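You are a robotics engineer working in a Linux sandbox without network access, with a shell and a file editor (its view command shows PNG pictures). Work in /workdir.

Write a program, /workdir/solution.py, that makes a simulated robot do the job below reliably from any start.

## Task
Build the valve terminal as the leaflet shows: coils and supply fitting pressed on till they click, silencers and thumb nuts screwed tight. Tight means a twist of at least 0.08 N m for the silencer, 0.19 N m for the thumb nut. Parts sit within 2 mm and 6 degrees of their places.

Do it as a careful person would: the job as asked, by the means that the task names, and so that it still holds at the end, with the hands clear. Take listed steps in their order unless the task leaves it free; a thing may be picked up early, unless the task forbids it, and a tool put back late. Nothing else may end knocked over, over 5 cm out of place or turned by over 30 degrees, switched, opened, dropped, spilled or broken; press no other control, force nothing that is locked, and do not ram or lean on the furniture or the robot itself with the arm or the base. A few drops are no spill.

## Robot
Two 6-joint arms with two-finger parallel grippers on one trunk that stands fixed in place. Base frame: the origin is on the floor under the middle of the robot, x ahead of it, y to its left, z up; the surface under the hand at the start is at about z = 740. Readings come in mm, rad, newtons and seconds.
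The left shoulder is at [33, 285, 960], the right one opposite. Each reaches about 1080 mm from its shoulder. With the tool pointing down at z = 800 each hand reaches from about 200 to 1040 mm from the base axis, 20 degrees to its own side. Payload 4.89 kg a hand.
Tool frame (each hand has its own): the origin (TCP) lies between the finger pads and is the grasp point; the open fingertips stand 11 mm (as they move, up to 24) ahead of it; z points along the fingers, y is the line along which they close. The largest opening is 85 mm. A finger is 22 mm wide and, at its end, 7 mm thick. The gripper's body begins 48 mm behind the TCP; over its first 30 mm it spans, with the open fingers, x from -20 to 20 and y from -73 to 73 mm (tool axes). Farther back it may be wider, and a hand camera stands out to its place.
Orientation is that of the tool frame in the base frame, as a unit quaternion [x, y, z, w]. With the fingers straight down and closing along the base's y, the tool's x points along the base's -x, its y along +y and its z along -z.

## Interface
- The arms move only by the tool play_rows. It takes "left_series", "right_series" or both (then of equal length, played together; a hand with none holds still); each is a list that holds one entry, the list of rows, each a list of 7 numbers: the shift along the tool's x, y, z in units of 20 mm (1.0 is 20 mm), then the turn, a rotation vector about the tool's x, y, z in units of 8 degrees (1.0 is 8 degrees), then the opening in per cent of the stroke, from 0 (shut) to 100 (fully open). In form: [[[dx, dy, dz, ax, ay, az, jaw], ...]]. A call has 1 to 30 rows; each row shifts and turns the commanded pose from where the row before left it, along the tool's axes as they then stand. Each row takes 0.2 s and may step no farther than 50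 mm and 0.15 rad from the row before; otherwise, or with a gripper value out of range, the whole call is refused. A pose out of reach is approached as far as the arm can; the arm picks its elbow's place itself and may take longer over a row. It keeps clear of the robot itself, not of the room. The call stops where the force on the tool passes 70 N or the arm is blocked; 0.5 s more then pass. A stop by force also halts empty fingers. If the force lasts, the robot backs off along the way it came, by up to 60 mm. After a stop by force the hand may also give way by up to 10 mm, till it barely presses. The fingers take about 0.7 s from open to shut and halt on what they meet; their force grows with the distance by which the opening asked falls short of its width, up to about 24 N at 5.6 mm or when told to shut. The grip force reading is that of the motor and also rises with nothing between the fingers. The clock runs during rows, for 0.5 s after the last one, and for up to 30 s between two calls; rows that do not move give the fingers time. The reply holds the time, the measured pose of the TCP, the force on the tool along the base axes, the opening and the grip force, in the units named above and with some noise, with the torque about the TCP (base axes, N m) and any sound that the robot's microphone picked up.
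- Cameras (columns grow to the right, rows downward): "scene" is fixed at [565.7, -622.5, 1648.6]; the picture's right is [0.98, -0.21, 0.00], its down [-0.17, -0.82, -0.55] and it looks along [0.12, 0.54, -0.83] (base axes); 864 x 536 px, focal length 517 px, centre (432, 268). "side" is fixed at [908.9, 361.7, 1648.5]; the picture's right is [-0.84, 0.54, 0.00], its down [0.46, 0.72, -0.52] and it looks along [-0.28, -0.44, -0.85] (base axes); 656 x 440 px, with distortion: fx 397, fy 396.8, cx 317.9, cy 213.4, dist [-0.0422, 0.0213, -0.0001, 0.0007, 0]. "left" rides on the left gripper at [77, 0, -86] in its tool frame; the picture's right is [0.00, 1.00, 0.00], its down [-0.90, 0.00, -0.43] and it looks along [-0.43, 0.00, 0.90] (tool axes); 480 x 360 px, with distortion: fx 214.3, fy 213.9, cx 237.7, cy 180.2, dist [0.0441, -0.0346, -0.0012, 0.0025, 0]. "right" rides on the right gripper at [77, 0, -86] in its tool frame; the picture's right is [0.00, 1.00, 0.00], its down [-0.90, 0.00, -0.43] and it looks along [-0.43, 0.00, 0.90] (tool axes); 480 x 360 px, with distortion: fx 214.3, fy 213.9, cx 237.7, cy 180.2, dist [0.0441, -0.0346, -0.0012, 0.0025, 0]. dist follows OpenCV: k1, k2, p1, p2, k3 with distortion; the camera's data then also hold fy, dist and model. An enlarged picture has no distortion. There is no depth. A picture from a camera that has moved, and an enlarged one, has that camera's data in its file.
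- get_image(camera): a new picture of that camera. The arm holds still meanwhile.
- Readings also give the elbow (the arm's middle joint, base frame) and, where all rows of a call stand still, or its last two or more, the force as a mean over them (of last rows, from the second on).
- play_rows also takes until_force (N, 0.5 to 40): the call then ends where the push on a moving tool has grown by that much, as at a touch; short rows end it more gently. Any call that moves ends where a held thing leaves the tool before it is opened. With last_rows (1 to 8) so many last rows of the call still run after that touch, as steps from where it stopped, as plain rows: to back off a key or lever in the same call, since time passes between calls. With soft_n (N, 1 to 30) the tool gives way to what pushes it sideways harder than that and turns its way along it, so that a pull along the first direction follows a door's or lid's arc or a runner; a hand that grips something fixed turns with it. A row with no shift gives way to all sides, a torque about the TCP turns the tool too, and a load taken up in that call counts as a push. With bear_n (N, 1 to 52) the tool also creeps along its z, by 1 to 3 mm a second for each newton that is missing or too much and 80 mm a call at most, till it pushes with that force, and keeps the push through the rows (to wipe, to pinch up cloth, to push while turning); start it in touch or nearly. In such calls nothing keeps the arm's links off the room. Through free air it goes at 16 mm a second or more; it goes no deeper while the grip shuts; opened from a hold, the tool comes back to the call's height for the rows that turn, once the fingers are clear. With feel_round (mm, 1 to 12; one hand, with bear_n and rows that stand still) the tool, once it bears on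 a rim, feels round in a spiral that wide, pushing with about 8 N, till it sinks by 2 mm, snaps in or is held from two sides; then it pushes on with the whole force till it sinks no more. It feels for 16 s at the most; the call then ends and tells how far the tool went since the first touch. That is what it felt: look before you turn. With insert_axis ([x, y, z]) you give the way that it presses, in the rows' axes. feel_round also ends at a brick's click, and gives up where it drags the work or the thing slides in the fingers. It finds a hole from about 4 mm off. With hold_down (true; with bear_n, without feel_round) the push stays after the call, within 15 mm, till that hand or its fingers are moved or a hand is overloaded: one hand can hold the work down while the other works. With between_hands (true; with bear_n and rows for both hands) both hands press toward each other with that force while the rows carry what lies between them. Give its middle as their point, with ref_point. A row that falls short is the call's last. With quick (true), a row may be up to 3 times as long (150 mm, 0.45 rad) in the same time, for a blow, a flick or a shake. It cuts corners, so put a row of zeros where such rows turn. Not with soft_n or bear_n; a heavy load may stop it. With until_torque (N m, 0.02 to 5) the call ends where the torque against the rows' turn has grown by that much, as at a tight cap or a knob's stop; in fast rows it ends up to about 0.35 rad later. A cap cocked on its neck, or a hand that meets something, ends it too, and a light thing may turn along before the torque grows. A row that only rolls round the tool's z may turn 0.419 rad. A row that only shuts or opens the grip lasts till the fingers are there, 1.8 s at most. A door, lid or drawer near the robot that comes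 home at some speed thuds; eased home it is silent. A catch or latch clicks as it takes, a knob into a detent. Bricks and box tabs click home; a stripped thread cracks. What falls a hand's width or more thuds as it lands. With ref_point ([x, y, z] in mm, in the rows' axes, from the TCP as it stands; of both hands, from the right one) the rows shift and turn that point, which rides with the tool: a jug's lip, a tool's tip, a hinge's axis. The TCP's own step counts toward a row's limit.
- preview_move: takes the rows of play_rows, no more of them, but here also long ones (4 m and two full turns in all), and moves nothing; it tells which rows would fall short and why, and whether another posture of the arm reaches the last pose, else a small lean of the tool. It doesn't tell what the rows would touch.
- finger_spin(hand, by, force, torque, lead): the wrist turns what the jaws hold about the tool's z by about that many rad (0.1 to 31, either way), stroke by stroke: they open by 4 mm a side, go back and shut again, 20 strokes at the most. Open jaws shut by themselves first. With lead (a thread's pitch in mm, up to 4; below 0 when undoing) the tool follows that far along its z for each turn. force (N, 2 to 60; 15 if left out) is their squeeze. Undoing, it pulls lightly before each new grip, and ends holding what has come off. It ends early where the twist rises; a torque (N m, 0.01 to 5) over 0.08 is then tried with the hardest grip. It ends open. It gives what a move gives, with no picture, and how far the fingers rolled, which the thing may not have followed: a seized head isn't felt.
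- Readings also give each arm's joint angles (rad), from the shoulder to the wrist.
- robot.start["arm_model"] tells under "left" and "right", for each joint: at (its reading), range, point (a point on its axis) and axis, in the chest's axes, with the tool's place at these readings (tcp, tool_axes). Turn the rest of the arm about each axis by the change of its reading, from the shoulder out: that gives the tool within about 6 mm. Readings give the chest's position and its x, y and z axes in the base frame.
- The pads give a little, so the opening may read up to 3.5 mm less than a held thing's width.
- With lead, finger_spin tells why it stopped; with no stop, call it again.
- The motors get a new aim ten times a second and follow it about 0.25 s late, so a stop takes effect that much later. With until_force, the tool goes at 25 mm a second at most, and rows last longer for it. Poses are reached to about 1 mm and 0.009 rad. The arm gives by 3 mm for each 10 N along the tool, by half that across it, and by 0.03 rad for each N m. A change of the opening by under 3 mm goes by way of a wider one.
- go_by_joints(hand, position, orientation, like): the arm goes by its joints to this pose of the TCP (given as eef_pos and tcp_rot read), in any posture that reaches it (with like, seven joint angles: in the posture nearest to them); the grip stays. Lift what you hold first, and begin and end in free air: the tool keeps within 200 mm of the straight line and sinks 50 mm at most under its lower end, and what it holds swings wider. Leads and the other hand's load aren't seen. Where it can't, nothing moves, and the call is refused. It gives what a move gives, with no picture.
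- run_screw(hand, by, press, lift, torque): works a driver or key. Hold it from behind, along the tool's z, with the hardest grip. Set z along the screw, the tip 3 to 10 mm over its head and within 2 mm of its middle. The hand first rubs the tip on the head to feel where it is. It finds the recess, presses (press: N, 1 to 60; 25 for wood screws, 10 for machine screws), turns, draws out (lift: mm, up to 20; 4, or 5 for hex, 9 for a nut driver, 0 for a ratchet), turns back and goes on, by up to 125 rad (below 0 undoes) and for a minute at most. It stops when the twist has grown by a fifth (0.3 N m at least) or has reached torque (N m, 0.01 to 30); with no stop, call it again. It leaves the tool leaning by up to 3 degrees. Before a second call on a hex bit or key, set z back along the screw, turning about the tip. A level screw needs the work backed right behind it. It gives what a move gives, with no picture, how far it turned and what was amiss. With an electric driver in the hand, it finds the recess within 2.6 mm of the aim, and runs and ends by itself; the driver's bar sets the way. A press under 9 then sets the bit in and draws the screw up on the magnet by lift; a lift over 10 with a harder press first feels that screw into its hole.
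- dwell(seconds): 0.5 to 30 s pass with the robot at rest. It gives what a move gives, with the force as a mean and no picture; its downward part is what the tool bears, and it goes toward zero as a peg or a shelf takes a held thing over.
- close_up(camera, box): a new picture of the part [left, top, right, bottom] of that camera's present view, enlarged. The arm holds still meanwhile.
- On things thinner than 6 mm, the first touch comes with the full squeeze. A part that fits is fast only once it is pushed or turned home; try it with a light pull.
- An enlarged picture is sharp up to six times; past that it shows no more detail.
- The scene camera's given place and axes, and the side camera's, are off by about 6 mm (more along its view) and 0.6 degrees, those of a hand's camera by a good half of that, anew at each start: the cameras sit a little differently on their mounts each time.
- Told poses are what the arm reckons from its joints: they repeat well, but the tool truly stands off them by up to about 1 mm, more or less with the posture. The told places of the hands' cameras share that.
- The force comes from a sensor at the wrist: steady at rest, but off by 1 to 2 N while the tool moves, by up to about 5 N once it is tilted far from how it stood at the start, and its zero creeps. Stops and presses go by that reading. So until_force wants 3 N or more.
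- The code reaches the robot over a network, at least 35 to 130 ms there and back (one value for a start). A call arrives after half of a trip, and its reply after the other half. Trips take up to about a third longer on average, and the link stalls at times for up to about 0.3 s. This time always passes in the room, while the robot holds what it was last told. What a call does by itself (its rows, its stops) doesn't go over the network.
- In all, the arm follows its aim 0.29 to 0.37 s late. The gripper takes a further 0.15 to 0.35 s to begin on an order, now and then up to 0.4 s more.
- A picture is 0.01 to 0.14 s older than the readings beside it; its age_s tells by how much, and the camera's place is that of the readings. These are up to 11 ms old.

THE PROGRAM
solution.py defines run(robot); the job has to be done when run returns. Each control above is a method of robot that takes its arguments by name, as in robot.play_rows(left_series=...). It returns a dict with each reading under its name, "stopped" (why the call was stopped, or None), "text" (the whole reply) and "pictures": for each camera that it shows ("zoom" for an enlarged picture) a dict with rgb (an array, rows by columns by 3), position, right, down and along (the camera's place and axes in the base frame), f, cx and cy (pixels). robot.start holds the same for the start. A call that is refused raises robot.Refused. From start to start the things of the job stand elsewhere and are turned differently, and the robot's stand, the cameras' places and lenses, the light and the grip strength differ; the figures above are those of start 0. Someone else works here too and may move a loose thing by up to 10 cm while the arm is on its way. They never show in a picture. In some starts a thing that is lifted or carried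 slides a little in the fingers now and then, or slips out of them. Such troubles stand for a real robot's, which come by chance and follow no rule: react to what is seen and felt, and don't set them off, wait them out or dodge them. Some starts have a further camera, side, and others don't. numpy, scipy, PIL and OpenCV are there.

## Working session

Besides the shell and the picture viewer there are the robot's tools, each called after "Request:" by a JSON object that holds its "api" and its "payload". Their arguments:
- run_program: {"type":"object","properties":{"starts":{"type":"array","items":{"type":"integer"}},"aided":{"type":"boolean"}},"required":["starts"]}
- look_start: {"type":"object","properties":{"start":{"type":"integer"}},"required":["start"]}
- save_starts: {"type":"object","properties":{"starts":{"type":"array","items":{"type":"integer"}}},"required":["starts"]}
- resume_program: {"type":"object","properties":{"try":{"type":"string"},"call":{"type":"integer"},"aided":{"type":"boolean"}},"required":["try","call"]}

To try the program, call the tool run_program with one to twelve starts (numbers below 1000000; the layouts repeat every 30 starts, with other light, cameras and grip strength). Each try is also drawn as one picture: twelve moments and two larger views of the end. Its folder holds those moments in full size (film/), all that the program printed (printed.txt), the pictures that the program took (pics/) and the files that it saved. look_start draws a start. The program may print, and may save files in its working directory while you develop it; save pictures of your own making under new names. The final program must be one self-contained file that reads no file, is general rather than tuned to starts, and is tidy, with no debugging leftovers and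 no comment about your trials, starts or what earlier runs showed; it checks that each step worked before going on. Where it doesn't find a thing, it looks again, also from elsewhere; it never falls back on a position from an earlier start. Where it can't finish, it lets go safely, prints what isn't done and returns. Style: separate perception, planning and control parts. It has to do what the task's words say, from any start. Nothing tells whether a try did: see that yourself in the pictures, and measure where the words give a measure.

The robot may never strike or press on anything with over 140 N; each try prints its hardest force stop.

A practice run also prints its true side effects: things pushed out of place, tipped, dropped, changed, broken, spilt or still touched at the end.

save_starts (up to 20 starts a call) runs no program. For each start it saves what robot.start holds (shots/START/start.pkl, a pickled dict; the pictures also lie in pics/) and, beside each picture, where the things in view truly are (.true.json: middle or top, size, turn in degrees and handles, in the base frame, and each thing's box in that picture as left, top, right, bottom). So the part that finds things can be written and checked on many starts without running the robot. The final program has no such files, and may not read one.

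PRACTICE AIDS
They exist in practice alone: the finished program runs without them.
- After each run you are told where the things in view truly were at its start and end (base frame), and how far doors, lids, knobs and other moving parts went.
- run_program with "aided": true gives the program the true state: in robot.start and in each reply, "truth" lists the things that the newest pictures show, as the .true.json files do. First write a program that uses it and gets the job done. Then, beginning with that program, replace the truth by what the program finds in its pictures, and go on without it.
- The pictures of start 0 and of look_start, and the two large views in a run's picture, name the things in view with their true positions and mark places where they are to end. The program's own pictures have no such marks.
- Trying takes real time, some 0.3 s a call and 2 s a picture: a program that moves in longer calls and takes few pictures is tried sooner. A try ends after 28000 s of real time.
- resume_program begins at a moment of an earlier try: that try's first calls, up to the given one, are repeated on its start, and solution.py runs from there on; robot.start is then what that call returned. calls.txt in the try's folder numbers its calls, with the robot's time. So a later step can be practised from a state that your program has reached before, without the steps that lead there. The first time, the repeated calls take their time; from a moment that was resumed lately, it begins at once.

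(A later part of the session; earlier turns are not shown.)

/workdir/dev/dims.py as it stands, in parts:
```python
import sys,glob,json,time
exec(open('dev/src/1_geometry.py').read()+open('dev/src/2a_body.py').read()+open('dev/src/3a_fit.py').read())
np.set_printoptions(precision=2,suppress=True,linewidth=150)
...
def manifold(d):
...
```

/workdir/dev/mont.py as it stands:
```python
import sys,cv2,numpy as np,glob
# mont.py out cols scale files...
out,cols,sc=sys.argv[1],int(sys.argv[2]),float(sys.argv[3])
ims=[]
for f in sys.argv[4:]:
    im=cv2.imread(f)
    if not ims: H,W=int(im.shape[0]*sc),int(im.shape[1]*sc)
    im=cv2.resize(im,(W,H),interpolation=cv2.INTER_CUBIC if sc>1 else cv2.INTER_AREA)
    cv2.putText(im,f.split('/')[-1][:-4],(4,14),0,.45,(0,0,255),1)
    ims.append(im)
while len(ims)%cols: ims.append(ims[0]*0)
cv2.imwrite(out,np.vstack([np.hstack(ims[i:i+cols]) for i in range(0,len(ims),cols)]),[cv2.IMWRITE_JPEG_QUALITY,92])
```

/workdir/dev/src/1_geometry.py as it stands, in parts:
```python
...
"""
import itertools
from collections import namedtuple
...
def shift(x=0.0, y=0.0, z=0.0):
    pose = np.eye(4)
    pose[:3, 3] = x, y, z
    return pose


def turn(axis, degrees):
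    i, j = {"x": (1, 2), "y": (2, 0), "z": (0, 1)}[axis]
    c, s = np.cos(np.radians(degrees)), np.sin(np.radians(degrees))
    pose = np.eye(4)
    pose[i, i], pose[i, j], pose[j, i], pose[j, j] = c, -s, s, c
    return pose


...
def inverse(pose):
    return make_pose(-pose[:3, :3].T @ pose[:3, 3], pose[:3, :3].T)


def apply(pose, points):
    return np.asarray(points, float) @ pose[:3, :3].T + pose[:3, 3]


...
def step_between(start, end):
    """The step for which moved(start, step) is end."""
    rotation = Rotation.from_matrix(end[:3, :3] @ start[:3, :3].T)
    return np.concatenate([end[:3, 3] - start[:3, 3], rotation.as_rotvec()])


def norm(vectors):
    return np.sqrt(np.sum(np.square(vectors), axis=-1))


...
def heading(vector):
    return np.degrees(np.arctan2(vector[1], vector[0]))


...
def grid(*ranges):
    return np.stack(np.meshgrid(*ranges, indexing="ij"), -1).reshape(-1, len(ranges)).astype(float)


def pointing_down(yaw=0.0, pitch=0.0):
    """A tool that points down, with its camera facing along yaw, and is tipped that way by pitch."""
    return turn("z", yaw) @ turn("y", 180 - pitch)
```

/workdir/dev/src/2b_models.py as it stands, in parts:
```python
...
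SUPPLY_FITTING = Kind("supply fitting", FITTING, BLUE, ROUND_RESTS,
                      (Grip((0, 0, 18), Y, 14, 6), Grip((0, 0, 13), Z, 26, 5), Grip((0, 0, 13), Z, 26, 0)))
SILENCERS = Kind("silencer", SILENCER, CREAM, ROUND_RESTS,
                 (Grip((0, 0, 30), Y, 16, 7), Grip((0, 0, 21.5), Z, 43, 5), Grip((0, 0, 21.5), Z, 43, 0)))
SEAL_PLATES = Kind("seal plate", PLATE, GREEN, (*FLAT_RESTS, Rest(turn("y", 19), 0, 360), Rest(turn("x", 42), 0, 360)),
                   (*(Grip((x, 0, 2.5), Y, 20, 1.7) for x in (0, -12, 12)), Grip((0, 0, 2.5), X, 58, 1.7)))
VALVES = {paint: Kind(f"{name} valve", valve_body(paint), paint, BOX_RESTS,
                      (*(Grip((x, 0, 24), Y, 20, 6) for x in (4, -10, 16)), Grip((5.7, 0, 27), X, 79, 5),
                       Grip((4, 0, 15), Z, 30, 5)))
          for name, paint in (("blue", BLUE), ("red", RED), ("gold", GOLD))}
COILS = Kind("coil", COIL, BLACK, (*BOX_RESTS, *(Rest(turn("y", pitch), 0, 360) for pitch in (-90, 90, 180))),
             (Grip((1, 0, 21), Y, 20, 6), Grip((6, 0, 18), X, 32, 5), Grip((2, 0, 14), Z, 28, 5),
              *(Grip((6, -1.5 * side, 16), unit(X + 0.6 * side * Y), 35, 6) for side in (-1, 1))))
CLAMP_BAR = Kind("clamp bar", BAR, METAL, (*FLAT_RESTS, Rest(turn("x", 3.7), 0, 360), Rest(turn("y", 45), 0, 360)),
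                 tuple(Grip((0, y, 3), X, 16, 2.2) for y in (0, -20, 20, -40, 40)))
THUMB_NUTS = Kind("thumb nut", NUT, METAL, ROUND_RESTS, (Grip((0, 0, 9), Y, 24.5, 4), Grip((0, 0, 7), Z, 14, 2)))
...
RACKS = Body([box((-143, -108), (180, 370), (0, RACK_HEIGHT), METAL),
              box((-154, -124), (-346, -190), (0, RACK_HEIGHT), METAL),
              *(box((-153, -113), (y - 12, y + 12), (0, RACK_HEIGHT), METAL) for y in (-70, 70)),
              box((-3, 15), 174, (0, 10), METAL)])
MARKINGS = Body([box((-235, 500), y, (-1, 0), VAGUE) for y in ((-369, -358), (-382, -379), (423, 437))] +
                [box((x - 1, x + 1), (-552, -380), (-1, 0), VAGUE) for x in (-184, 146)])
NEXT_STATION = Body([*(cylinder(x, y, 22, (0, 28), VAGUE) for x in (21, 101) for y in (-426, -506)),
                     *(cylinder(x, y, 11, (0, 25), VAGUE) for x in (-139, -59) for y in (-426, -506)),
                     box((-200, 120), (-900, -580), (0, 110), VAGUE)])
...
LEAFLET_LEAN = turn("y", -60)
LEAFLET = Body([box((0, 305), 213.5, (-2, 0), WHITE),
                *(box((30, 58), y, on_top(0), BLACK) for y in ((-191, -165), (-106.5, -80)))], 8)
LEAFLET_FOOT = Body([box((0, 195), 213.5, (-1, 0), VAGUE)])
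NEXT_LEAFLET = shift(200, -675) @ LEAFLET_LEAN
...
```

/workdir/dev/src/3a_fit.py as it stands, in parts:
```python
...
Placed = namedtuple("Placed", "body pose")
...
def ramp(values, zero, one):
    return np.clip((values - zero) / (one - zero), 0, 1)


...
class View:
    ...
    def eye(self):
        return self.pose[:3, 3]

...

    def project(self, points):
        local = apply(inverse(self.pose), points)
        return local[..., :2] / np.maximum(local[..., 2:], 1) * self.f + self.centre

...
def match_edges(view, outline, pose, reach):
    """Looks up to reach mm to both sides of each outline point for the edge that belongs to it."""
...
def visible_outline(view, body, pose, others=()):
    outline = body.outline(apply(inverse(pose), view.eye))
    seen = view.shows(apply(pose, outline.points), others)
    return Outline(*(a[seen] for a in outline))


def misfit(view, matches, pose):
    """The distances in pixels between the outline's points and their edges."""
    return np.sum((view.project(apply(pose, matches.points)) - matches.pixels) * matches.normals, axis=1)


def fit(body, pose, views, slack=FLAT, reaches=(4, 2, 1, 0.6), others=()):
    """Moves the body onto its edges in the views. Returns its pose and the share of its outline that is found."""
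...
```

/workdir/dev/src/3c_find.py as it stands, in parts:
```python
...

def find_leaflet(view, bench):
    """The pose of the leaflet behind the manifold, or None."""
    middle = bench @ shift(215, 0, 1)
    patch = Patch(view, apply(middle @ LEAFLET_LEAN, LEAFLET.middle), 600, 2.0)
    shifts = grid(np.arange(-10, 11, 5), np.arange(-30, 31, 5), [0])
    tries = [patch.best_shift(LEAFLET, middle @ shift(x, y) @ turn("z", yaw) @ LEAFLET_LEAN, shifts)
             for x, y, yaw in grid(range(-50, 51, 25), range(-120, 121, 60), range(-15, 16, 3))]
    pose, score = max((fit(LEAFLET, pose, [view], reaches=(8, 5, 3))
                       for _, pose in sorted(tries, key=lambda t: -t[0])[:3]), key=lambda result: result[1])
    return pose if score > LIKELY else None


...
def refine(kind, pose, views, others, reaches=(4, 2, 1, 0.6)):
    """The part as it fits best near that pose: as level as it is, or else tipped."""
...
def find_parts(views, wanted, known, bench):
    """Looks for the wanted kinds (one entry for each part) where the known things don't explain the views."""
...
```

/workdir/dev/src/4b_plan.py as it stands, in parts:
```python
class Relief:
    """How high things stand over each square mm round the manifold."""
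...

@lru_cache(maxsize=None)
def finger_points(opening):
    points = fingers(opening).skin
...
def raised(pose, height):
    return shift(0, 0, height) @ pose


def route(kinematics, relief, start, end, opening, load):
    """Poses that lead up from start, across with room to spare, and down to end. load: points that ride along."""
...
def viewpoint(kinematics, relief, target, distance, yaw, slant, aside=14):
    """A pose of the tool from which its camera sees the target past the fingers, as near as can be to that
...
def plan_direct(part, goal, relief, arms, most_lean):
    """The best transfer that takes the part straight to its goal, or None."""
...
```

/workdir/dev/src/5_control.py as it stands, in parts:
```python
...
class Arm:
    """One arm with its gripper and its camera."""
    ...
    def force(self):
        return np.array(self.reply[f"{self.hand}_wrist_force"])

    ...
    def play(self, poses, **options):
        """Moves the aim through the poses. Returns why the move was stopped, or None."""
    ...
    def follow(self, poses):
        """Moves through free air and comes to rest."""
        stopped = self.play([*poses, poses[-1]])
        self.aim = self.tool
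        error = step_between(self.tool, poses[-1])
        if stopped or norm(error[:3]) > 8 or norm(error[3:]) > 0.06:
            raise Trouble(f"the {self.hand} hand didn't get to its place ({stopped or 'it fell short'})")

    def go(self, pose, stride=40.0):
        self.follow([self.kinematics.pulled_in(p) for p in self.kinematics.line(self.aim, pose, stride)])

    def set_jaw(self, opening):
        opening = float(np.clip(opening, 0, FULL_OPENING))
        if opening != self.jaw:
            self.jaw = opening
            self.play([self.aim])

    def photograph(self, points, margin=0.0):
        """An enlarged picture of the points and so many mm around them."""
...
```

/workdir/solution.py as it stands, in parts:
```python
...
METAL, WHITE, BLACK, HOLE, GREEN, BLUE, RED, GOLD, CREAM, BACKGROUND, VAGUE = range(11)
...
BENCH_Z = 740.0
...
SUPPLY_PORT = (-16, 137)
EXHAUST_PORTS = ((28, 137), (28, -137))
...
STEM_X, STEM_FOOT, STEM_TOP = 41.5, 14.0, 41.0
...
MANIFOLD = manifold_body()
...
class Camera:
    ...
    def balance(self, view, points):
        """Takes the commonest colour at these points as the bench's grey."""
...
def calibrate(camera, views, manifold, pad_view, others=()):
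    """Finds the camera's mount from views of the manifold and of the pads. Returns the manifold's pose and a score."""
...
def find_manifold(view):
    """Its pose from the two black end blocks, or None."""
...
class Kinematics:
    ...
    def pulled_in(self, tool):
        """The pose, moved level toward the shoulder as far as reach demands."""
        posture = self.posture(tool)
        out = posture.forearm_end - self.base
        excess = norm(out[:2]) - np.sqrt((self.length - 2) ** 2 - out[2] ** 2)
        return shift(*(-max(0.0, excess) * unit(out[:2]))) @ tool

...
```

```bash
cd /workdir/dev; python - <<'E'
s=open('src/3a_fit.py').read()
s=s.replace('''    def project(self, points):''','''    def from_the_hand(self):
        """The same picture, with the tool's frame in place of the base frame."""
        view = copy.copy(self)
        view.tool = np.eye(4)
        return view

    def project(self, points):''')
open('src/3a_fit.py','w').write(s)
s=open('src/1_geometry.py').read()
s=s.replace("import itertools","import copy\nimport itertools")
open('src/1_geometry.py','w').write(s)
s=open('src/4b_plan.py').read()
s=s.replace('''@lru_cache(maxsize=None)
def finger_points''','''class World:
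    """What is known to be on the bench."""

    def __init__(self, manifold, leaflet):
        self.manifold, self.leaflet, self.bench, self.parts = manifold, leaflet, bench_under(manifold), []
        self.fixed = [Placed(MANIFOLD, manifold), *(Placed(body, self.bench) for body in (RACKS, MARKINGS, NEXT_STATION))]
        for pose in (leaflet, self.bench @ NEXT_LEAFLET):
            self.fixed += [Placed(LEAFLET, pose), Placed(LEAFLET_FOOT, pose @ inverse(LEAFLET_LEAN))]
        self.ground = Relief(self.bench, self.fixed)

    def things(self, *but):
        return [*self.fixed, *(part.placed for part in self.parts if part not in but)]

    def relief(self, *but):
        return Relief(self.bench, [part.placed for part in self.parts if part not in but], self.ground)


@lru_cache(maxsize=None)
def finger_points''')
open('src/4b_plan.py','w').write(s)
s=open('src/3c_find.py').read()
s=s.replace('''def find_leaflet(''','''def bench_under(manifold):
    return shift(*manifold[:2, 3], BENCH_Z) @ turn("z", heading(manifold[:3, 0]))


def find_leaflet(''')
open('src/3c_find.py','w').write(s)
s=open('src/5_control.py').read()
s=s.replace('''    def set_jaw(self''','''    def trim(self, pose):
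        """Takes out what a move has left of the way to the pose."""
        for _ in range(3):
            error = step_between(self.tool, pose)
            if np.abs(error[:3]).max() < 0.6 and np.abs(error[3:]).max() < 0.006:
                break
            self.aim = self.tool
            self.play([pose, pose])
        self.aim = self.tool

    def lower(self, depth, force):
        """Goes straight down by that much, or till the push has grown by that force. Tells whether it has."""
        steps = np.linspace(0, depth, int(depth / 2.5) + 2)[1:]
        return bool(self.play([raised(self.aim, -step) for step in steps], until_force=force))

    def set_jaw(self''')
open('src/5_control.py','w').write(s)
E
cat > log.py <<'E'

# ---- dev logging ----
import pickle, time as _time, traceback
np.set_printoptions(precision=2, suppress=True, linewidth=200)
_LOG = open('log.txt', 'w', buffering=1)
def log(*a): print(*[round(float(x), 2) if isinstance(x, (float, np.floating)) else x for x in a], file=_LOG)
def sb(a, b): return step_between(a, b) * [1, 1, 1, 57.3, 57.3, 57.3]
class Spy:
    def __init__(s, r): s.r, s.start, s.Refused, s.n, s.t0 = r, r.start, r.Refused, 0, _time.time()
    def __getattr__(s, name):
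        def call(**k):
            try: rep = getattr(s.r, name)(**k)
            except Exception as e: log('REFUSED', name, e); raise
            s.n += 1; s.last = rep
            h = k.get('hand') or k.get('camera') or ('left' if 'left_series' in k else 'right')
            if name not in ('close_up', 'get_image'):
                opts = {a: b for a, b in k.items() if 'series' not in a and a != 'hand'}
                extra = [l for l in rep['text'].split('\n') if l.strip() and not l.startswith(('left_', 'right_', 'time', 'chest'))]
                rows = k.get(h + '_series', [[]])[0]
                log(f"   #{s.n} {rep['time']:.0f}s {h[0]} {name if name != 'play_rows' else len(rows)}", opts or '', np.array(rep[h + '_eef_pos']), 'F', np.array(rep[h + '_wrist_force']), 'Tz', rep[h + '_torque'][2], 'w', rep[h + '_gripper_width'], ' / '.join(extra)[:260])
            return rep
        return call
_N = [0]
def snap(tag, v, things, others=()):
    im = cv2.resize(np.ascontiguousarray(v.rgb[:, :, ::-1]), None, fx=1.5, fy=1.5, interpolation=cv2.INTER_CUBIC)
    for body, pose in things:
        o = visible_outline(v, body, pose, [t for t in others if t.body is not body or not np.allclose(t.pose, pose, atol=5)])
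        if len(o.points) > 2:
            m = match_edges(v, o, pose, .8); h = m.strength * ramp(np.abs(misfit(v, m, pose)) / (0.8 + 0.25 * m.scale), 2, 1)
            for q, k in zip((v.project(apply(pose, o.points)) + .5) * 1.5 - .5, h): cv2.circle(im, tuple(np.int32(q * 16)), 18, (255 * (1 - k), 255 * k, 255 * (1 - k)), -1, cv2.LINE_AA, 4)
    _N[0] += 1; cv2.imwrite(f'd{_N[0]:03d}_{tag}.jpg', im)
E
cat > exp1.py <<'E'

def park(a): a.go(shift(450,520 if a.hand=='left' else -520,1050)@pointing_down())
NOLOAD=np.empty((0,3))
def travel(a,W,pose,load=NOLOAD,but=()):
    a.follow(route(a.kinematics,W.relief(*but),a.aim,pose,max(0,a.opening),load))
def survey(arms):
    park(arms['left']); W=None; views=[]
    for a,g in ((arms['right'],-1),(arms['left'],1)):
        a.go(shift(720,0,1060)@pointing_down(0,4))
        P=grid(np.arange(580,921,10),np.arange(-280,281,10),[BENCH_Z])
        v=a.photograph(P); a.camera.balance(v,P)
        if W is None:
            M=find_manifold(v)
            a.go(shift(M[0,3]+20,M[1,3],1060)@pointing_down(0,28))
            lv=a.photograph(apply(M,grid((120,380),(-400,400),(-24,100)))); W=World(M,find_leaflet(lv,bench_under(M)))
        vs=[]; M=W.manifold
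        for yaw,sl,off,y in ((0,30,5,0),(-75*g,20,10,60*g),(75*g,20,10,-60*g),(150*g*-1,10,15,0)):
            travel(a,W,viewpoint(a.kinematics,W.ground,apply(M,(0,y,0)),250,yaw,sl,off))
            vs.append(a.photograph(apply(M,grid((-35,45),(y-100,y+100) if y else (-157,157),(0,))),8))
        for x,y in ((-115,110),(-115,330),(125,330),(125,110)):
            travel(a,W,viewpoint(a.kinematics,W.ground,apply(M,(x,y*g,-24)),340,0,14,14))
            for d in (-125,125): views.append(a.photograph(apply(M,grid((x-130,x+130),(y*g+d-165,y*g+d+165),(-24,)))))
            if (x,y)==(125,330): pv=a.photograph(apply(a.tool,grid((-11,11),(-50,50),(0,12))),10)
        park(a)
        M2,sc=calibrate(a.camera,vs,M,pv); log(M2[:3,3],sc)
        if g<0: W=World(M2,find_leaflet(lv,bench_under(M2)))
    ALL=[SUPPLY_FITTING,*[SILENCERS]*2,*[SEAL_PLATES]*4,VALVES[BLUE],VALVES[BLUE],VALVES[RED],VALVES[GOLD],*[COILS]*4,CLAMP_BAR,*[THUMB_NUTS]*2]
    W.parts=find_parts(views,ALL,W.fixed,W.bench); log(len(W.parts))
    return W
def fetch(arms,W,p,goal,ml):
    K={h:a.kinematics for h,a in arms.items()}; R=W.relief(p); body=p.kind.body
    T=plan_direct(p,goal,R,K,ml); a=arms[T.hand]
    for o in arms.values():
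        if o is not a and abs(o.tool[2,3]-1050)>5: o.go(raised(o.aim,60)); park(o)
    a.jaw=T.grasp.opening
    travel(a,W,a.kinematics.pulled_in(raised(T.grasp.tool,55)))
    v=a.photograph(apply(p.pose,body.corners),10); q=refine(p.kind,p.pose,[v],W.things(p)); log('look',p.kind.name,sb(p.pose,q.pose),q.score,q.pose[:3,3]); snap('look',v,[q.placed]); p.pose=q.pose
    T=plan_direct(p,goal,R,{a.hand:a.kinematics},ml); g=T.grasp; a.jaw=g.opening
    if np.abs(sb(a.tool,g.tool)[3:]).max()>12: travel(a,W,raised(g.tool,55))
    a.go(raised(g.tool,25)); a.trim(raised(g.tool,25)); a.lower(25,6); log('at grasp',sb(g.tool,a.tool))
    hold=inverse(a.tool)@g.pose; a.set_jaw(0); a.follow([raised(a.aim,h) for h in (5,15,30,45)])
    return a,T,hold
def aim_at(a,W,p,T,hold,entry,base=None):
    body=p.kind.body; tool=T.target@inverse(hold)
    travel(a,W,raised(tool,entry+6),apply(hold,body.skin),(p,))
    v=a.photograph(apply(a.tool@hold,body.corners),3); v.opening=T.grasp.width
    for sl in ((3,1,.3,.01,.1,.01),(3,1,3,.05,.1,.05)):
        h2,sc=fit(body,hold,[v.from_the_hand()],sl,(3,1.5,.8,.5)); log('hold',sb(hold,h2),sc)
    snap('hold',v,[Placed(body,a.tool@h2)]); p.pose=a.tool@h2
    v=a.photograph(T.target[None,:3,3],55); v.opening=T.grasp.width
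    b,P=(MANIFOLD,W.manifold) if base is None else base.placed
    oth=[q.placed for q in W.parts if q is not base]
    for sl in ((3,3,.3,.002,.002,.02),(3,3,2,.002,.002,.02)):
        m,sc=fit(b,P,[v],sl,(3,1.5,.8,.5),oth); log('target',sb(P,m),sc)
    snap('target',v,[Placed(b,m)],oth)
    tool=m@inverse(P)@T.target@inverse(h2)
    a.go(raised(tool,entry+3)); a.trim(raised(tool,entry+3)); log('aimed',sb(tool,a.tool))
    return tool,h2
def done(a,W,p,T,tool):
    a.set_jaw(T.grasp.width+4); a.aim=a.tool; a.follow([raised(a.aim,h) for h in (5,15,30,50)])
    v=a.photograph(apply(T.target,p.kind.body.corners),20); q,sc=fit(p.kind.body,T.target,[v],(1,1,5,.05,.05,.05),others=W.things(p)); log('result',sb(T.target,q),sc); snap('done',v,[Placed(p.kind.body,q)],W.things(p)); p.pose=T.target
    log('truth',[(t['name'],t['centre']) for t in a.robot.last.get('truth',[]) if norm(p.middle-t['centre'])<25])
def run(robot):
    robot=Spy(robot); arms={h:Arm(robot,h) for h in ('left','right')}
    W=survey(arms); loose=list(W.parts)
    def nxt(kind,g):
        p=min([p for p in loose if p.kind is kind],key=lambda p:norm(p.middle-g[:3,3])); loose.remove(p); return p
    def dump(n): pickle.dump((W.manifold,W.leaflet,[(p.kind.name,p.pose,p in loose) for p in W.parts],{h:(a.camera.mount,a.camera.tint,a.camera.level) for h,a in arms.items()}),open(f'state{robot.n}.pkl','wb'))
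    valve=None
    for kind,g,ml,entry in ((SUPPLY_FITTING,shift(*SUPPLY_PORT,-1),21,7),(SILENCERS,shift(*EXHAUST_PORTS[1],-1.8),3,8),(SEAL_PLATES,shift(0,19),31,10),(VALVES[RED],shift(0,19,5),31,5),(COILS,shift(STEM_X,19,19),21,27)):
        dump(0); g=W.manifold@g; p=nxt(kind,g)
        a,T,hold=fetch(arms,W,p,g,ml); tool,hold=aim_at(a,W,p,T,hold,entry,valve if kind is COILS else None)
        a.lower(entry+6,4); log('touch',sb(tool,a.tool))
        if kind in (SUPPLY_FITTING,COILS,SILENCERS) or a.tool[2,3]-tool[2,3]>2:
            a.play([a.aim]*3,bear_n=30 if kind in (SUPPLY_FITTING,COILS) else 10,feel_round=3); a.aim=a.tool; log('felt',sb(tool,a.tool))
        if kind is SILENCERS:
            for k in range(2):
                a.reply=robot.finger_spin(hand=a.hand,by=20,force=20,torque=0.12,lead=1.0); a.aim=a.tool; log('spun',sb(tool,a.tool),a.reply['text'][-600:])
        done(a,W,p,T,tool)
        if kind is VALVES[RED]: valve=p
    dump(0)
E
cd ..; cat dev/src/*.py dev/log.py dev/exp1.py > solution.py; cd /tmp; python -c "import sys; sys.path.insert(0,'/workdir'); import solution"
```

```text
(no output)
```

Request:
{"api": "run_program", "payload": {"starts": [0], "aided": true}}

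```text
start 0: the program ran to its end; ended at 406 s after 141 calls; force stops 0; side effects: none; picture: runs/009_start0/film.png
truly, at the start (base frame, mm): seal plate middle [706.0, 272.0, 742.0], turned -99.0 degrees; blue valve middle [820.0, -70.0, 760.0], turned -10.0 degrees; seal plate middle [590.0, 195.0, 753.0], turned -86.0 degrees; red valve middle [645.0, -60.0, 760.0], turned 27.0 degrees; seal plate middle [642.0, 145.0, 748.0], turned -92.0 degrees; gold valve middle [744.0, 151.0, 760.0], turned -26.0 degrees; seal plate middle [599.0, 62.0, 742.0], turned -91.0 degrees; blue valve middle [903.0, 213.0, 760.0], turned -118.0 degrees; clamp bar middle [576.0, -86.0, 754.0], turned -87.0 degrees; solenoid coil middle [744.0, -366.0, 754.0], turned -59.0 degrees; solenoid coil middle [706.0, -316.0, 754.0], turned 97.0 degrees; solenoid coil middle [815.0, -238.0, 754.0], turned -156.0 degrees; solenoid coil middle [626.0, -169.0, 754.0], turned -150.0 degrees; silencer middle [680.0, -469.0, 761.0], turned 16.0 degrees; thumb nut middle [691.0, -390.0, 747.0], turned 52.0 degrees; silencer middle [536.0, -184.0, 761.0], turned -70.0 degrees
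truly, at the end (base frame, mm): seal plate middle [706.0, 272.0, 742.0], turned -99.0 degrees; blue valve middle [820.0, -70.0, 760.0], turned -10.0 degrees; seal plate middle [590.0, 195.0, 753.0], turned -86.0 degrees; red valve middle [736.0, -86.0, 789.0], turned -91.0 degrees; seal plate middle [642.0, 145.0, 748.0], turned -92.0 degrees; gold valve middle [744.0, 151.0, 760.0], turned -26.0 degrees; seal plate middle [722.0, -86.0, 766.0], turned -90.0 degrees; blue valve middle [903.0, 213.0, 760.0], turned -118.0 degrees; clamp bar middle [576.0, -86.0, 754.0], turned -87.0 degrees; solenoid coil middle [744.0, -366.0, 754.0], turned -59.0 degrees; solenoid coil middle [706.0, -316.0, 754.0], turned 97.0 degrees; solenoid coil middle [768.0, -87.0, 797.0], turned -91.0 degrees; solenoid coil middle [626.0, -169.0, 754.0], turned -150.0 degrees; silencer middle [680.0, -469.0, 761.0], turned 16.0 degrees; thumb nut middle [691.0, -390.0, 747.0], turned 52.0 degrees; silencer middle [750.0, -242.0, 785.0], turned -79.0 degrees
```

```bash
cd /workdir/runs/009_start0; sed -n '/^18/,$p' log.txt | awk '!/^   #/ || /\{/ || /w [0-9.]+ [A-Za-z]/ || / [lr] 1 /' | cut -c1-420; python ../../dev/mont.py ../../v/a.jpg 4 0.62 d0*.jpg
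```

```text
18
   #54 135s l 21  [520.2 -49.2 832.5] F [-0.1  0.4 -0.4] Tz -0.01 w 28.5 left joints allow a turn about the tool's z of: [2.967, -2.967]
look supply fitting [ 0.08  0.09 -0.04 -0.03 -0.02  0.6 ] 0.89 [519.89 -49.31 740.99]
   #56 136s l 2  [520.3 -49.3 802.8] F [-0.4 -0.3  0.1] Tz 0.0 w 28.5 left joints allow a turn about the tool's z of: [2.967, -2.967]
   #57 139s l 11 {'until_force': 6} [520.4 -49.3 777.6] F [-0.9  0.1  0. ] Tz -0.01 w 28.5 left joints allow a turn about the tool's z of: [2.967, -2.967]
at grasp [ 0.5   0.02 -0.07 -0.07 -0.22 -0.31]
   #58 141s l 1  [520.4 -49.3 777.6] F [-0.8  0.  -0.3] Tz -0.01 w 13.4 left joints allow a turn about the tool's z of: [2.967, -2.967]
   #59 142s l 5  [520.6 -49.4 822.7] F [-0.2 -0.4 -1.1] Tz -0.02 w 13.4 left joints allow a turn about the tool's z of: [2.967, -2.967]
   #60 146s l 13  [705.7  32.6 812.2] F [-0.7  0.1 -0.3] Tz -0.01 w 13.4 left joints allow a turn about the tool's z of: [2.793, -3.142]
hold [ 0.05  0.25  0.53  0.05 -0.13 -0.  ] 0.81
hold [-0.2   0.24  0.89  0.11 -0.1  -0.01] 0.82
target [ 0.09 -0.79 -0.21 -0.12 -0.05 -0.29] 0.75
target [ 0.13 -0.81 -0.32 -0.09 -0.05 -0.28] 0.75
   #63 148s l 2  [706.7  31.4 809.5] F [-0.3 -0.3 -0.5] Tz 0.0 w 13.4 left joints allow a turn about the tool's z of: [2.793, -3.142]
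   #64 149s l 2  [706.7  31.4 809.5] F [-0.1 -0.2 -1.3] Tz 0.0 w 13.4 left joints allow a turn about the tool's z of: [2.793, -3.142]
aimed [ 0.16  0.08 10.07  0.34 -0.31 -0.24]
   #65 150s l 6 {'until_force': 4} [705.5  31.4 800.9] F [-1.9 -0.2 -1.2] Tz -0.02 w 13.4 left joints allow a turn about the tool's z of: [2.793, -3.142] / heard: snap / stopped in row 6 (left hand): the force on the tool changed by as much as was asked; the commanded pose now lies on the row's line, as far along as the tool got
touch [-1.04  0.08  1.47  0.26 -0.17 -0.24]
   #66 158s l 3 {'bear_n': 30, 'feel_round': 3} [705.5  31.4 793.9] F [-4.1  2.   0.3] Tz 0.0 w 13.4 left joints allow a turn about the tool's z of: [2.793, -3.142] / the left tool went since the first touch: [-0.1, 0.2, -6.8] / stopped in row 3 (left hand): it sank and bears again, or is held from two sides; the commanded pose is now the measured one
felt [-1.04  0.08 -5.53 -0.79 -1.43 -0.82]
   #67 159s l 1  [705.5  31.3 793.9] F [ 0.3 -0.2 -1.1] Tz 0.0 w 17.6 left joints allow a turn about the tool's z of: [2.793, -3.142]
   #68 161s l 5  [706.4  31.4 843.7] F [-0.5 -0.1 -0.7] Tz -0.01 w 17.6 left joints allow a turn about the tool's z of: [2.793, -3.142]
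result [-1.57  0.29  3.11  0.7   1.32 -0.  ] 0.79
truth []
   #70 163s l 3  [705.8  31.3 903.5] F [-0.1 -0.1 -1. ] Tz -0.02 w 17.6 left joints allow a turn about the tool's z of: [2.793, -3.142]
   #71 167s l 16  [ 449.5  519.7 1050.5] F [-0.5  0.1 -0.5] Tz -0.02 w 17.6 left joints allow a turn about the tool's z of: [2.443, -3.491]
   #72 172s r 16  [ 534.6 -184.1  841.5] F [ 0.  -0.2 -0.1] Tz 0.01 w 29.4 right joints allow a turn about the tool's z of: [2.967, -3.142]
look silencer [ 0.07  0.39  2.43 -0.08 -1.44 23.54] 0.62 [ 534.75 -184.18  742.46]
   #74 174s r 3  [ 534.1 -184.9  815.3] F [-0.5  0.5 -0.3] Tz 0.01 w 29.4 right joints allow a turn about the tool's z of: [2.967, -2.967]
   #75 175s r 2  [ 533.4 -184.1  815.2] F [-0.2 -0.3  0.4] Tz 0.01 w 29.4 right joints allow a turn about the tool's z of: [2.967, -2.967]
   #76 178s r 11 {'until_force': 6} [ 533.8 -183.9  789.9] F [-0.1 -0.1  0.4] Tz 0.02 w 29.4 right joints allow a turn about the tool's z of: [2.967, -2.967]
at grasp [ 0.07  0.29 -0.2  -0.23  0.28 -0.18]
   #77 179s r 1  [ 533.8 -183.9  790. ] F [-0.5  0.3  0.7] Tz 0.03 w 16.0 right joints allow a turn about the tool's z of: [2.967, -2.967]
   #78 181s r 5  [ 533.5 -184.1  835. ] F [-0.1 -0.1 -0.1] Tz 0.02 w 16.0 right joints allow a turn about the tool's z of: [2.967, -2.967]
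   #79 184s r 13  [ 750.6 -241.1  823.6] F [-0.4 -0.3  0.5] Tz 0.02 w 16.0 right joints allow a turn about the tool's z of: [2.967, -2.967]
hold [-0.51 -0.11  0.13  0.25 -2.19  0.01] 0.35
hold [-1.36 -0.19  3.79  0.63  1.72 -0.02] 0.38
target [ 0.24  0.16 -0.63 -0.11  0.13 -0.06] 0.88
target [ 0.35  0.16 -0.99 -0.22  0.11 -0.06] 0.88
   #82 186s r 2  [ 746.9 -241.4  823.6] F [0.1 0.2 0.3] Tz 0.03 w 16.0 right joints allow a turn about the tool's z of: [2.967, -3.142]
   #83 187s r 2  [ 748.2 -241.5  822.7] F [0.4 0.1 0.6] Tz 0.01 w 16.0 right joints allow a turn about the tool's z of: [2.967, -3.142]
   #84 188s r 2  [ 747.9 -241.7  823.5] F [-0.3  0.4  0.3] Tz 0.02 w 16.0 right joints allow a turn about the tool's z of: [2.967, -2.967]
aimed [ 0.28 -0.18 11.15  0.2   0.02 -0.08]
   #85 190s r 6 {'until_force': 4} [ 747.9 -242.3  816.2] F [ 0.  -0.1  1. ] Tz 0.0 w 16.0 right joints allow a turn about the tool's z of: [2.967, -2.967] / stopped in row 5 (right hand): the force on the tool changed by as much as was asked; the commanded pose now lies on the row's line, as far along as the tool got
touch [ 0.28 -0.78  3.85 -0.02 -0.1  -0.2 ]
   #86 194s r 3 {'bear_n': 10, 'feel_round': 3} [ 747.5 -242.4  816.1] F [-0.2 -0.3  0.7] Tz 0.01 w 16.0 right joints allow a turn about the tool's z of: [2.967, -2.967] / the right tool went since the first touch: [-0.3, -0.2, -0.1] / stopped in row 3 (right hand): it sank and bears again, or is held from two sides; the commanded pose is now the measured one
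felt [-0.12 -0.88  3.75  0.2  -0.9  -0.08]
   #87 258s r finger_spin {'by': 20, 'force': 20, 'torque': 0.12, 'lead': 1.0} [ 749.3 -242.3  814.3] F [-0.4  0.4 -0.1] Tz 0.01 w 24.3 fingers rolled: 18.326 / strokes: 7
spun [   1.68   -0.78    1.95    4.54    0.46 -150.25] t_grasp_force: 0.0
left_joint angles: [-0.59, -0.251, 0.0, 2.026, 1.78, 1.573, -0.59]
left_elbow: [-24.1, 355.9, 1372.1]
right_eef_pos: [749.3, -242.3, 814.3]
right_tcp_rot: [0.967, 0.255, 0.019, 0.002]
right_wrist_force: [-0.4, 0.4, -0.1]
right_mean force: [-0.48, 0.19, -0.11]
right_torque: [-0.05, -0.05, 0.01]
right_gripper_width: 24.3
right_grasp_force: 0.1
right_joint angles: [0.061, 0.702, 0.0, 1.506, 2.246, 1.567, 2.686]
right_elbow: [332.9, -395.9, 1285.1]
chest position: [-0.0, 0.0, 960.1]
chest axes: [[1.0, 0.0, 0.0], [0.0, 1.0, 0.0], [0.0, 0.0, 1.0]]
fingers rolled: 18.326
strokes: 7
   #88 280s r finger_spin {'by': 20, 'force': 20, 'torque': 0.12, 'lead': 1.0} [ 749.3 -242.3  814.4] F [-0.4  0.   0. ] Tz 0.03 w 24.3 fingers rolled: 0.332 / strokes: 2 / stopped: the twist at the wrist rose to the torque asked for
spun [ 1.68 -0.78  2.05  0.23 -1.01 -2.49] 251, 0.0, 2.026, 1.78, 1.573, -0.59]
left_elbow: [-24.1, 355.9, 1372.1]
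right_eef_pos: [749.3, -242.3, 814.4]
right_tcp_rot: [0.023, 1.0, 0.004, 0.02]
right_wrist_force: [-0.4, 0.0, 0.0]
right_mean force: [-0.4, 0.04, -0.1]
right_torque: [0.0, -0.07, 0.03]
right_gripper_width: 24.3
right_grasp_force: 0.0
right_joint angles: [0.061, 0.7, 0.0, 1.508, 2.25, 1.567, 0.108]
right_elbow: [332.9, -395.9, 1285.1]
chest position: [-0.0, 0.0, 960.1]
chest axes: [[1.0, 0.0, 0.0], [0.0, 1.0, 0.0], [0.0, 0.0, 1.0]]
fingers rolled: 0.332
strokes: 2
stopped: the twist at the wrist rose to the torque asked for
   #89 281s r 1  [ 749.3 -242.3  814.4] F [-0.6  0.1 -0.1] Tz 0.02 w 20.5 right joints allow a turn about the tool's z of: [2.793, -3.142]
   #90 283s r 5  [ 749.2 -242.4  864.3] F [-0.3 -0.4 -0.5] Tz 0.01 w 20.5 right joints allow a turn about the tool's z of: [2.793, -3.142]
result [-0.21 -0.08  1.36  0.01 -0.85 -0.  ] 0.53
truth [('silencer', [750.0, -242.0, 785.0])]
   #92 284s r 3  [ 749.  -242.2  924.7] F [-0.8  0.2 -0.1] Tz 0.02 w 20.5 right joints allow a turn about the tool's z of: [2.793, -3.142]
   #93 287s r 12  [ 449.7 -518.7 1050.7] F [0.1 0.3 0.1] Tz 0.02 w 20.5 right joints allow a turn about the tool's z of: [3.491, -2.443]
   #94 293s l 19  [597.7  61.4 815.7] F [-0.3  0.2 -1. ] Tz 0.0 w 72.0 left joints allow a turn about the tool's z of: [1.745, -4.189]
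look seal plate [ 0.93  0.16 -0.75 -0.04  0.01 -0.04] 0.94 [598.97  61.36 740.1 ]
   #96 294s l 2  [599.4  62.  785.3] F [-0.4 -0.1 -0.9] Tz -0.02 w 72.0 left joints allow a turn about the tool's z of: [1.745, -4.189]
   #97 295s l 2  [599.2  60.8 785.6] F [-0.4  0.1 -1. ] Tz -0.01 w 72.0 left joints allow a turn about the tool's z of: [1.745, -4.189]
   #98 298s l 11 {'until_force': 6} [599.2  61.  760.7] F [-0.5 -0.2 -0.5] Tz -0.01 w 72.0 left joints allow a turn about the tool's z of: [1.745, -4.189]
at grasp [ 0.21 -0.38  0.03  0.07 -0.03 -0.13]
   #99 300s l 1  [599.1  60.9 760.7] F [-0.8 -0.1  0. ] Tz 0.0 w 57.9 left joints allow a turn about the tool's z of: [1.745, -4.189]
   #100 302s l 5  [599.   61.1 806.2] F [ 0.  -0.1 -1.2] Tz -0.01 w 57.9 left joints allow a turn about the tool's z of: [1.745, -4.189]
   #101 305s l 12  [721.7 -86.2 800.7] F [-0.9  0.  -0.3] Tz -0.02 w 57.9 left joints allow a turn about the tool's z of: [1.92, -4.014]
hold [ 0.08  0.24  0.51 -0.01  0.16  0.25] 0.86
hold [-0.06  0.24  0.69  0.02  0.01  0.27] 0.86
target [-0.25 -0.93 -0.39  0.01  0.09 -0.3 ] 0.95
target [-0.25 -1.06 -0.6  -0.07  0.1  -0.3 ] 0.95
   #104 307s l 2  [721.5 -87.4 796.3] F [-0.3  0.2  0. ] Tz 0.0 w 57.9 left joints allow a turn about the tool's z of: [1.92, -4.014]
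   #105 308s l 2  [721.5 -87.1 797.5] F [-0.7 -0.2 -0.3] Tz -0.01 w 57.9 left joints allow a turn about the tool's z of: [1.92, -4.014]
aimed [-0.13  0.05 13.35  0.09  0.19  0.05]
   #106 311s l 7 {'until_force': 4} [722.  -87.4 784.6] F [-0.5  0.   0.4] Tz 0.0 w 57.9 left joints allow a turn about the tool's z of: [1.92, -4.014] / stopped in row 7 (left hand): the force on the tool changed by as much as was asked; the commanded pose now lies on the row's line, as far along as the tool got
touch [ 0.37 -0.25  0.45  0.09  0.19  0.05]
   #107 312s l 1  [722.  -87.4 784.6] F [-0.4 -0.2 -0.2] Tz 0.0 w 62.1 left joints allow a turn about the tool's z of: [1.92, -4.014]
   #108 314s l 5  [721.5 -87.2 834.3] F [-0.6 -0.3 -1.4] Tz -0.02 w 62.1 left joints allow a turn about the tool's z of: [1.92, -4.014]
result [ 0.02 -1.06 -0.   -0.24  0.07 -0.35] 0.96
truth [('seal plate', [722.0, -87.0, 766.0])]
   #110 315s l 3  [721.6 -87.1 894.5] F [-0.5 -0.4 -1. ] Tz -0.02 w 62.1 left joints allow a turn about the tool's z of: [1.92, -4.014]
   #111 320s l 19  [ 451.6  521.2 1048.5] F [-0.1 -0.3 -1. ] Tz -0.01 w 62.1 left joints allow a turn about the tool's z of: [2.443, -3.665]
   #112 326s r 22  [648.7 -70.6 838.5] F [-0.5 -0.1 -0.1] Tz 0.01 w 34.6 right joints allow a turn about the tool's z of: [4.712, -1.222]
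look red valve [ 1.53  0.8  -0.68 -0.08 -0.05  0.38] 0.84 [652.22 -73.45 740.46]
   #114 327s r 2  [650.2 -69.7 808.4] F [0. 0. 0.] Tz 0.04 w 34.6 right joints allow a turn about the tool's z of: [4.712, -1.222]
   #115 330s r 11 {'until_force': 6} [649.5 -69.6 782.5] F [-0.2  0.5  0. ] Tz 0.03 w 34.6 right joints allow a turn about the tool's z of: [4.712, -1.222]
at grasp [-0.81  0.22 -0.48  0.04  0.    0.05]
   #116 331s r 1  [650.5 -69.8 782.6] F [-0.6  0.   0. ] Tz 0.03 w 19.8 right joints allow a turn about the tool's z of: [4.712, -1.222]
   #117 333s r 5  [649.9 -70.1 827.6] F [-0.1  0.2 -1. ] Tz 0.01 w 19.8 right joints allow a turn about the tool's z of: [4.712, -1.222]
   #118 339s r 24  [726.7 -84.8 821.8] F [-0.3  0.1 -0.7] Tz 0.04 w 19.8 right joints allow a turn about the tool's z of: [2.618, -3.316]
hold [ 0.05  0.43  0.42  0.18  0.34 -0.16] 0.87
hold [-0.28  0.47  0.8   0.1   0.18 -0.14] 0.88
target [ 0.41 -0.    0.3  -0.05  0.04 -0.01] 0.91
target [ 0.38  0.01  0.36 -0.05  0.04 -0.01] 0.91
   #121 340s r 2  [726.3 -85.8 819.6] F [-0.9  0.1 -0.7] Tz 0.02 w 19.8 right joints allow a turn about the tool's z of: [2.618, -3.316]
aimed [-0.06 -0.13  7.91  0.32 -0.29 -0.23]
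   #122 342s r 5 {'until_force': 4} [725.9 -86.1 815.9] F [ 0.   0.  -1.7] Tz 0.02 w 19.8 right joints allow a turn about the tool's z of: [2.618, -3.316] / stopped in row 5 (right hand): the force on the tool changed by as much as was asked; the commanded pose now lies on the row's line, as far along as the tool got
touch [-0.46 -0.43  4.21  0.2  -0.06 -0.12]
   #123 360s r 3 {'bear_n': 10, 'feel_round': 3} [724.6 -85.6 811.6] F [ 4.6 -3.8  6.3] Tz -0.08 w 19.8 right joints allow a turn about the tool's z of: [2.793, -3.316] / the right tool went since the first touch: [-1.2, 0.6, -0.1]
felt [-1.76  0.07 -0.09 -1.06 -0.63  1.03]
   #124 361s r 1  [724.7 -85.6 811.7] F [-0.5  0.3 -0.2] Tz 0.02 w 24.3 right joints allow a turn about the tool's z of: [2.793, -3.316]
   #125 363s r 5  [722.1 -84.  857.4] F [-0.2 -0.4 -0.8] Tz 0.01 w 24.3 right joints allow a turn about the tool's z of: [2.793, -3.316]
result [-1.    0.1   0.24  0.08 -0.03  0.97] 0.91
truth [('red valve', [736.0, -86.0, 789.0])]
   #127 367s r 15  [ 813.9 -235.   834.8] F [ 0.8  0.9 -0.4] Tz 0.04 w 34.6 right joints allow a turn about the tool's z of: [1.92, -4.189]
look coil [ 0.74  0.02 -0.32 -0.04 -0.02 -1.48] 0.91 [ 812.62 -232.17  739.76]
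   #129 370s r 3  [ 813.2 -233.1  804.8] F [-0.5  0.4  0. ] Tz 0.02 w 30.4 right joints allow a turn about the tool's z of: [1.745, -4.189]
   #130 373s r 11 {'until_force': 6} [ 813.4 -233.2  779. ] F [-0.3  0.2  0. ] Tz 0.04 w 30.4 right joints allow a turn about the tool's z of: [1.745, -4.189]
at grasp [ 0.38 -0.15 -0.3   0.21  0.05  0.17]
   #131 374s r 1  [ 813.4 -233.2  779.1] F [-0.3 -0.3  0.3] Tz 0.02 w 19.8 right joints allow a turn about the tool's z of: [1.745, -4.189]
   #132 376s r 5  [ 813.  -233.2  824.3] F [-0.1  0.5 -0.4] Tz 0.02 w 19.8 right joints allow a turn about the tool's z of: [1.745, -4.189]
   #133 380s r 16  [764.6 -85.4 853.7] F [-0.4 -0.3 -0.3] Tz 0.03 w 19.8 right joints allow a turn about the tool's z of: [2.793, -3.316]
hold [-0.54  0.35  0.01 -0.41 -0.45 -0.12] 0.84
hold [-0.55  0.47  0.03 -0.64 -0.45 -0.13] 0.84
target [-1.25 -0.04  0.65  0.02 -0.02  1.05] 0.87
target [-1.62 -0.03  1.58  0.02  0.    1.04] 0.89
   #136 381s r 2  [762.9 -85.2 853.8] F [ 0.   0.  -0.3] Tz 0.02 w 19.8 right joints allow a turn about the tool's z of: [2.793, -3.316]
aimed [ 0.2  -0.46 30.49  0.13 -0.08 -0.16]
   #137 385s r 14 {'until_force': 4} [763.3 -85.1 822.4] F [ 1.2 -0.2 -1.5] Tz 0.04 w 19.8 right joints allow a turn about the tool's z of: [2.793, -3.316] / heard: snap / stopped in row 14 (right hand): the force on the tool changed by as much as was asked; the commanded pose now lies on the row's line, as far along as the tool got
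touch [ 0.6  -0.36 -0.91  0.02 -0.2  -0.16]
   #138 402s r 3 {'bear_n': 30, 'feel_round': 3} [768.1 -86.5 819.8] F [-0.6  7.1  7.7] Tz -0.16 w 19.8 right joints allow a turn about the tool's z of: [2.618, -3.316] / the right tool went since the first touch: [4.5, -1.4, -2.3]
felt [ 5.4  -1.76 -3.51 -0.23  0.94 -1.54]
   #139 404s r 1  [768.  -86.3 820. ] F [ 0.   0.3 -0.2] Tz 0.02 w 24.3 right joints allow a turn about the tool's z of: [2.618, -3.316]
   #140 406s r 5  [768.2 -89.2 865.5] F [-0.4 -0.2 -1.3] Tz 0.01 w 24.3 right joints allow a turn about the tool's z of: [2.618, -3.316]
result [-0.4  -0.58 -0.38  0.13 -0.59 -1.28] 0.9
truth [('solenoid coil', [768.0, -87.0, 797.0])]
```

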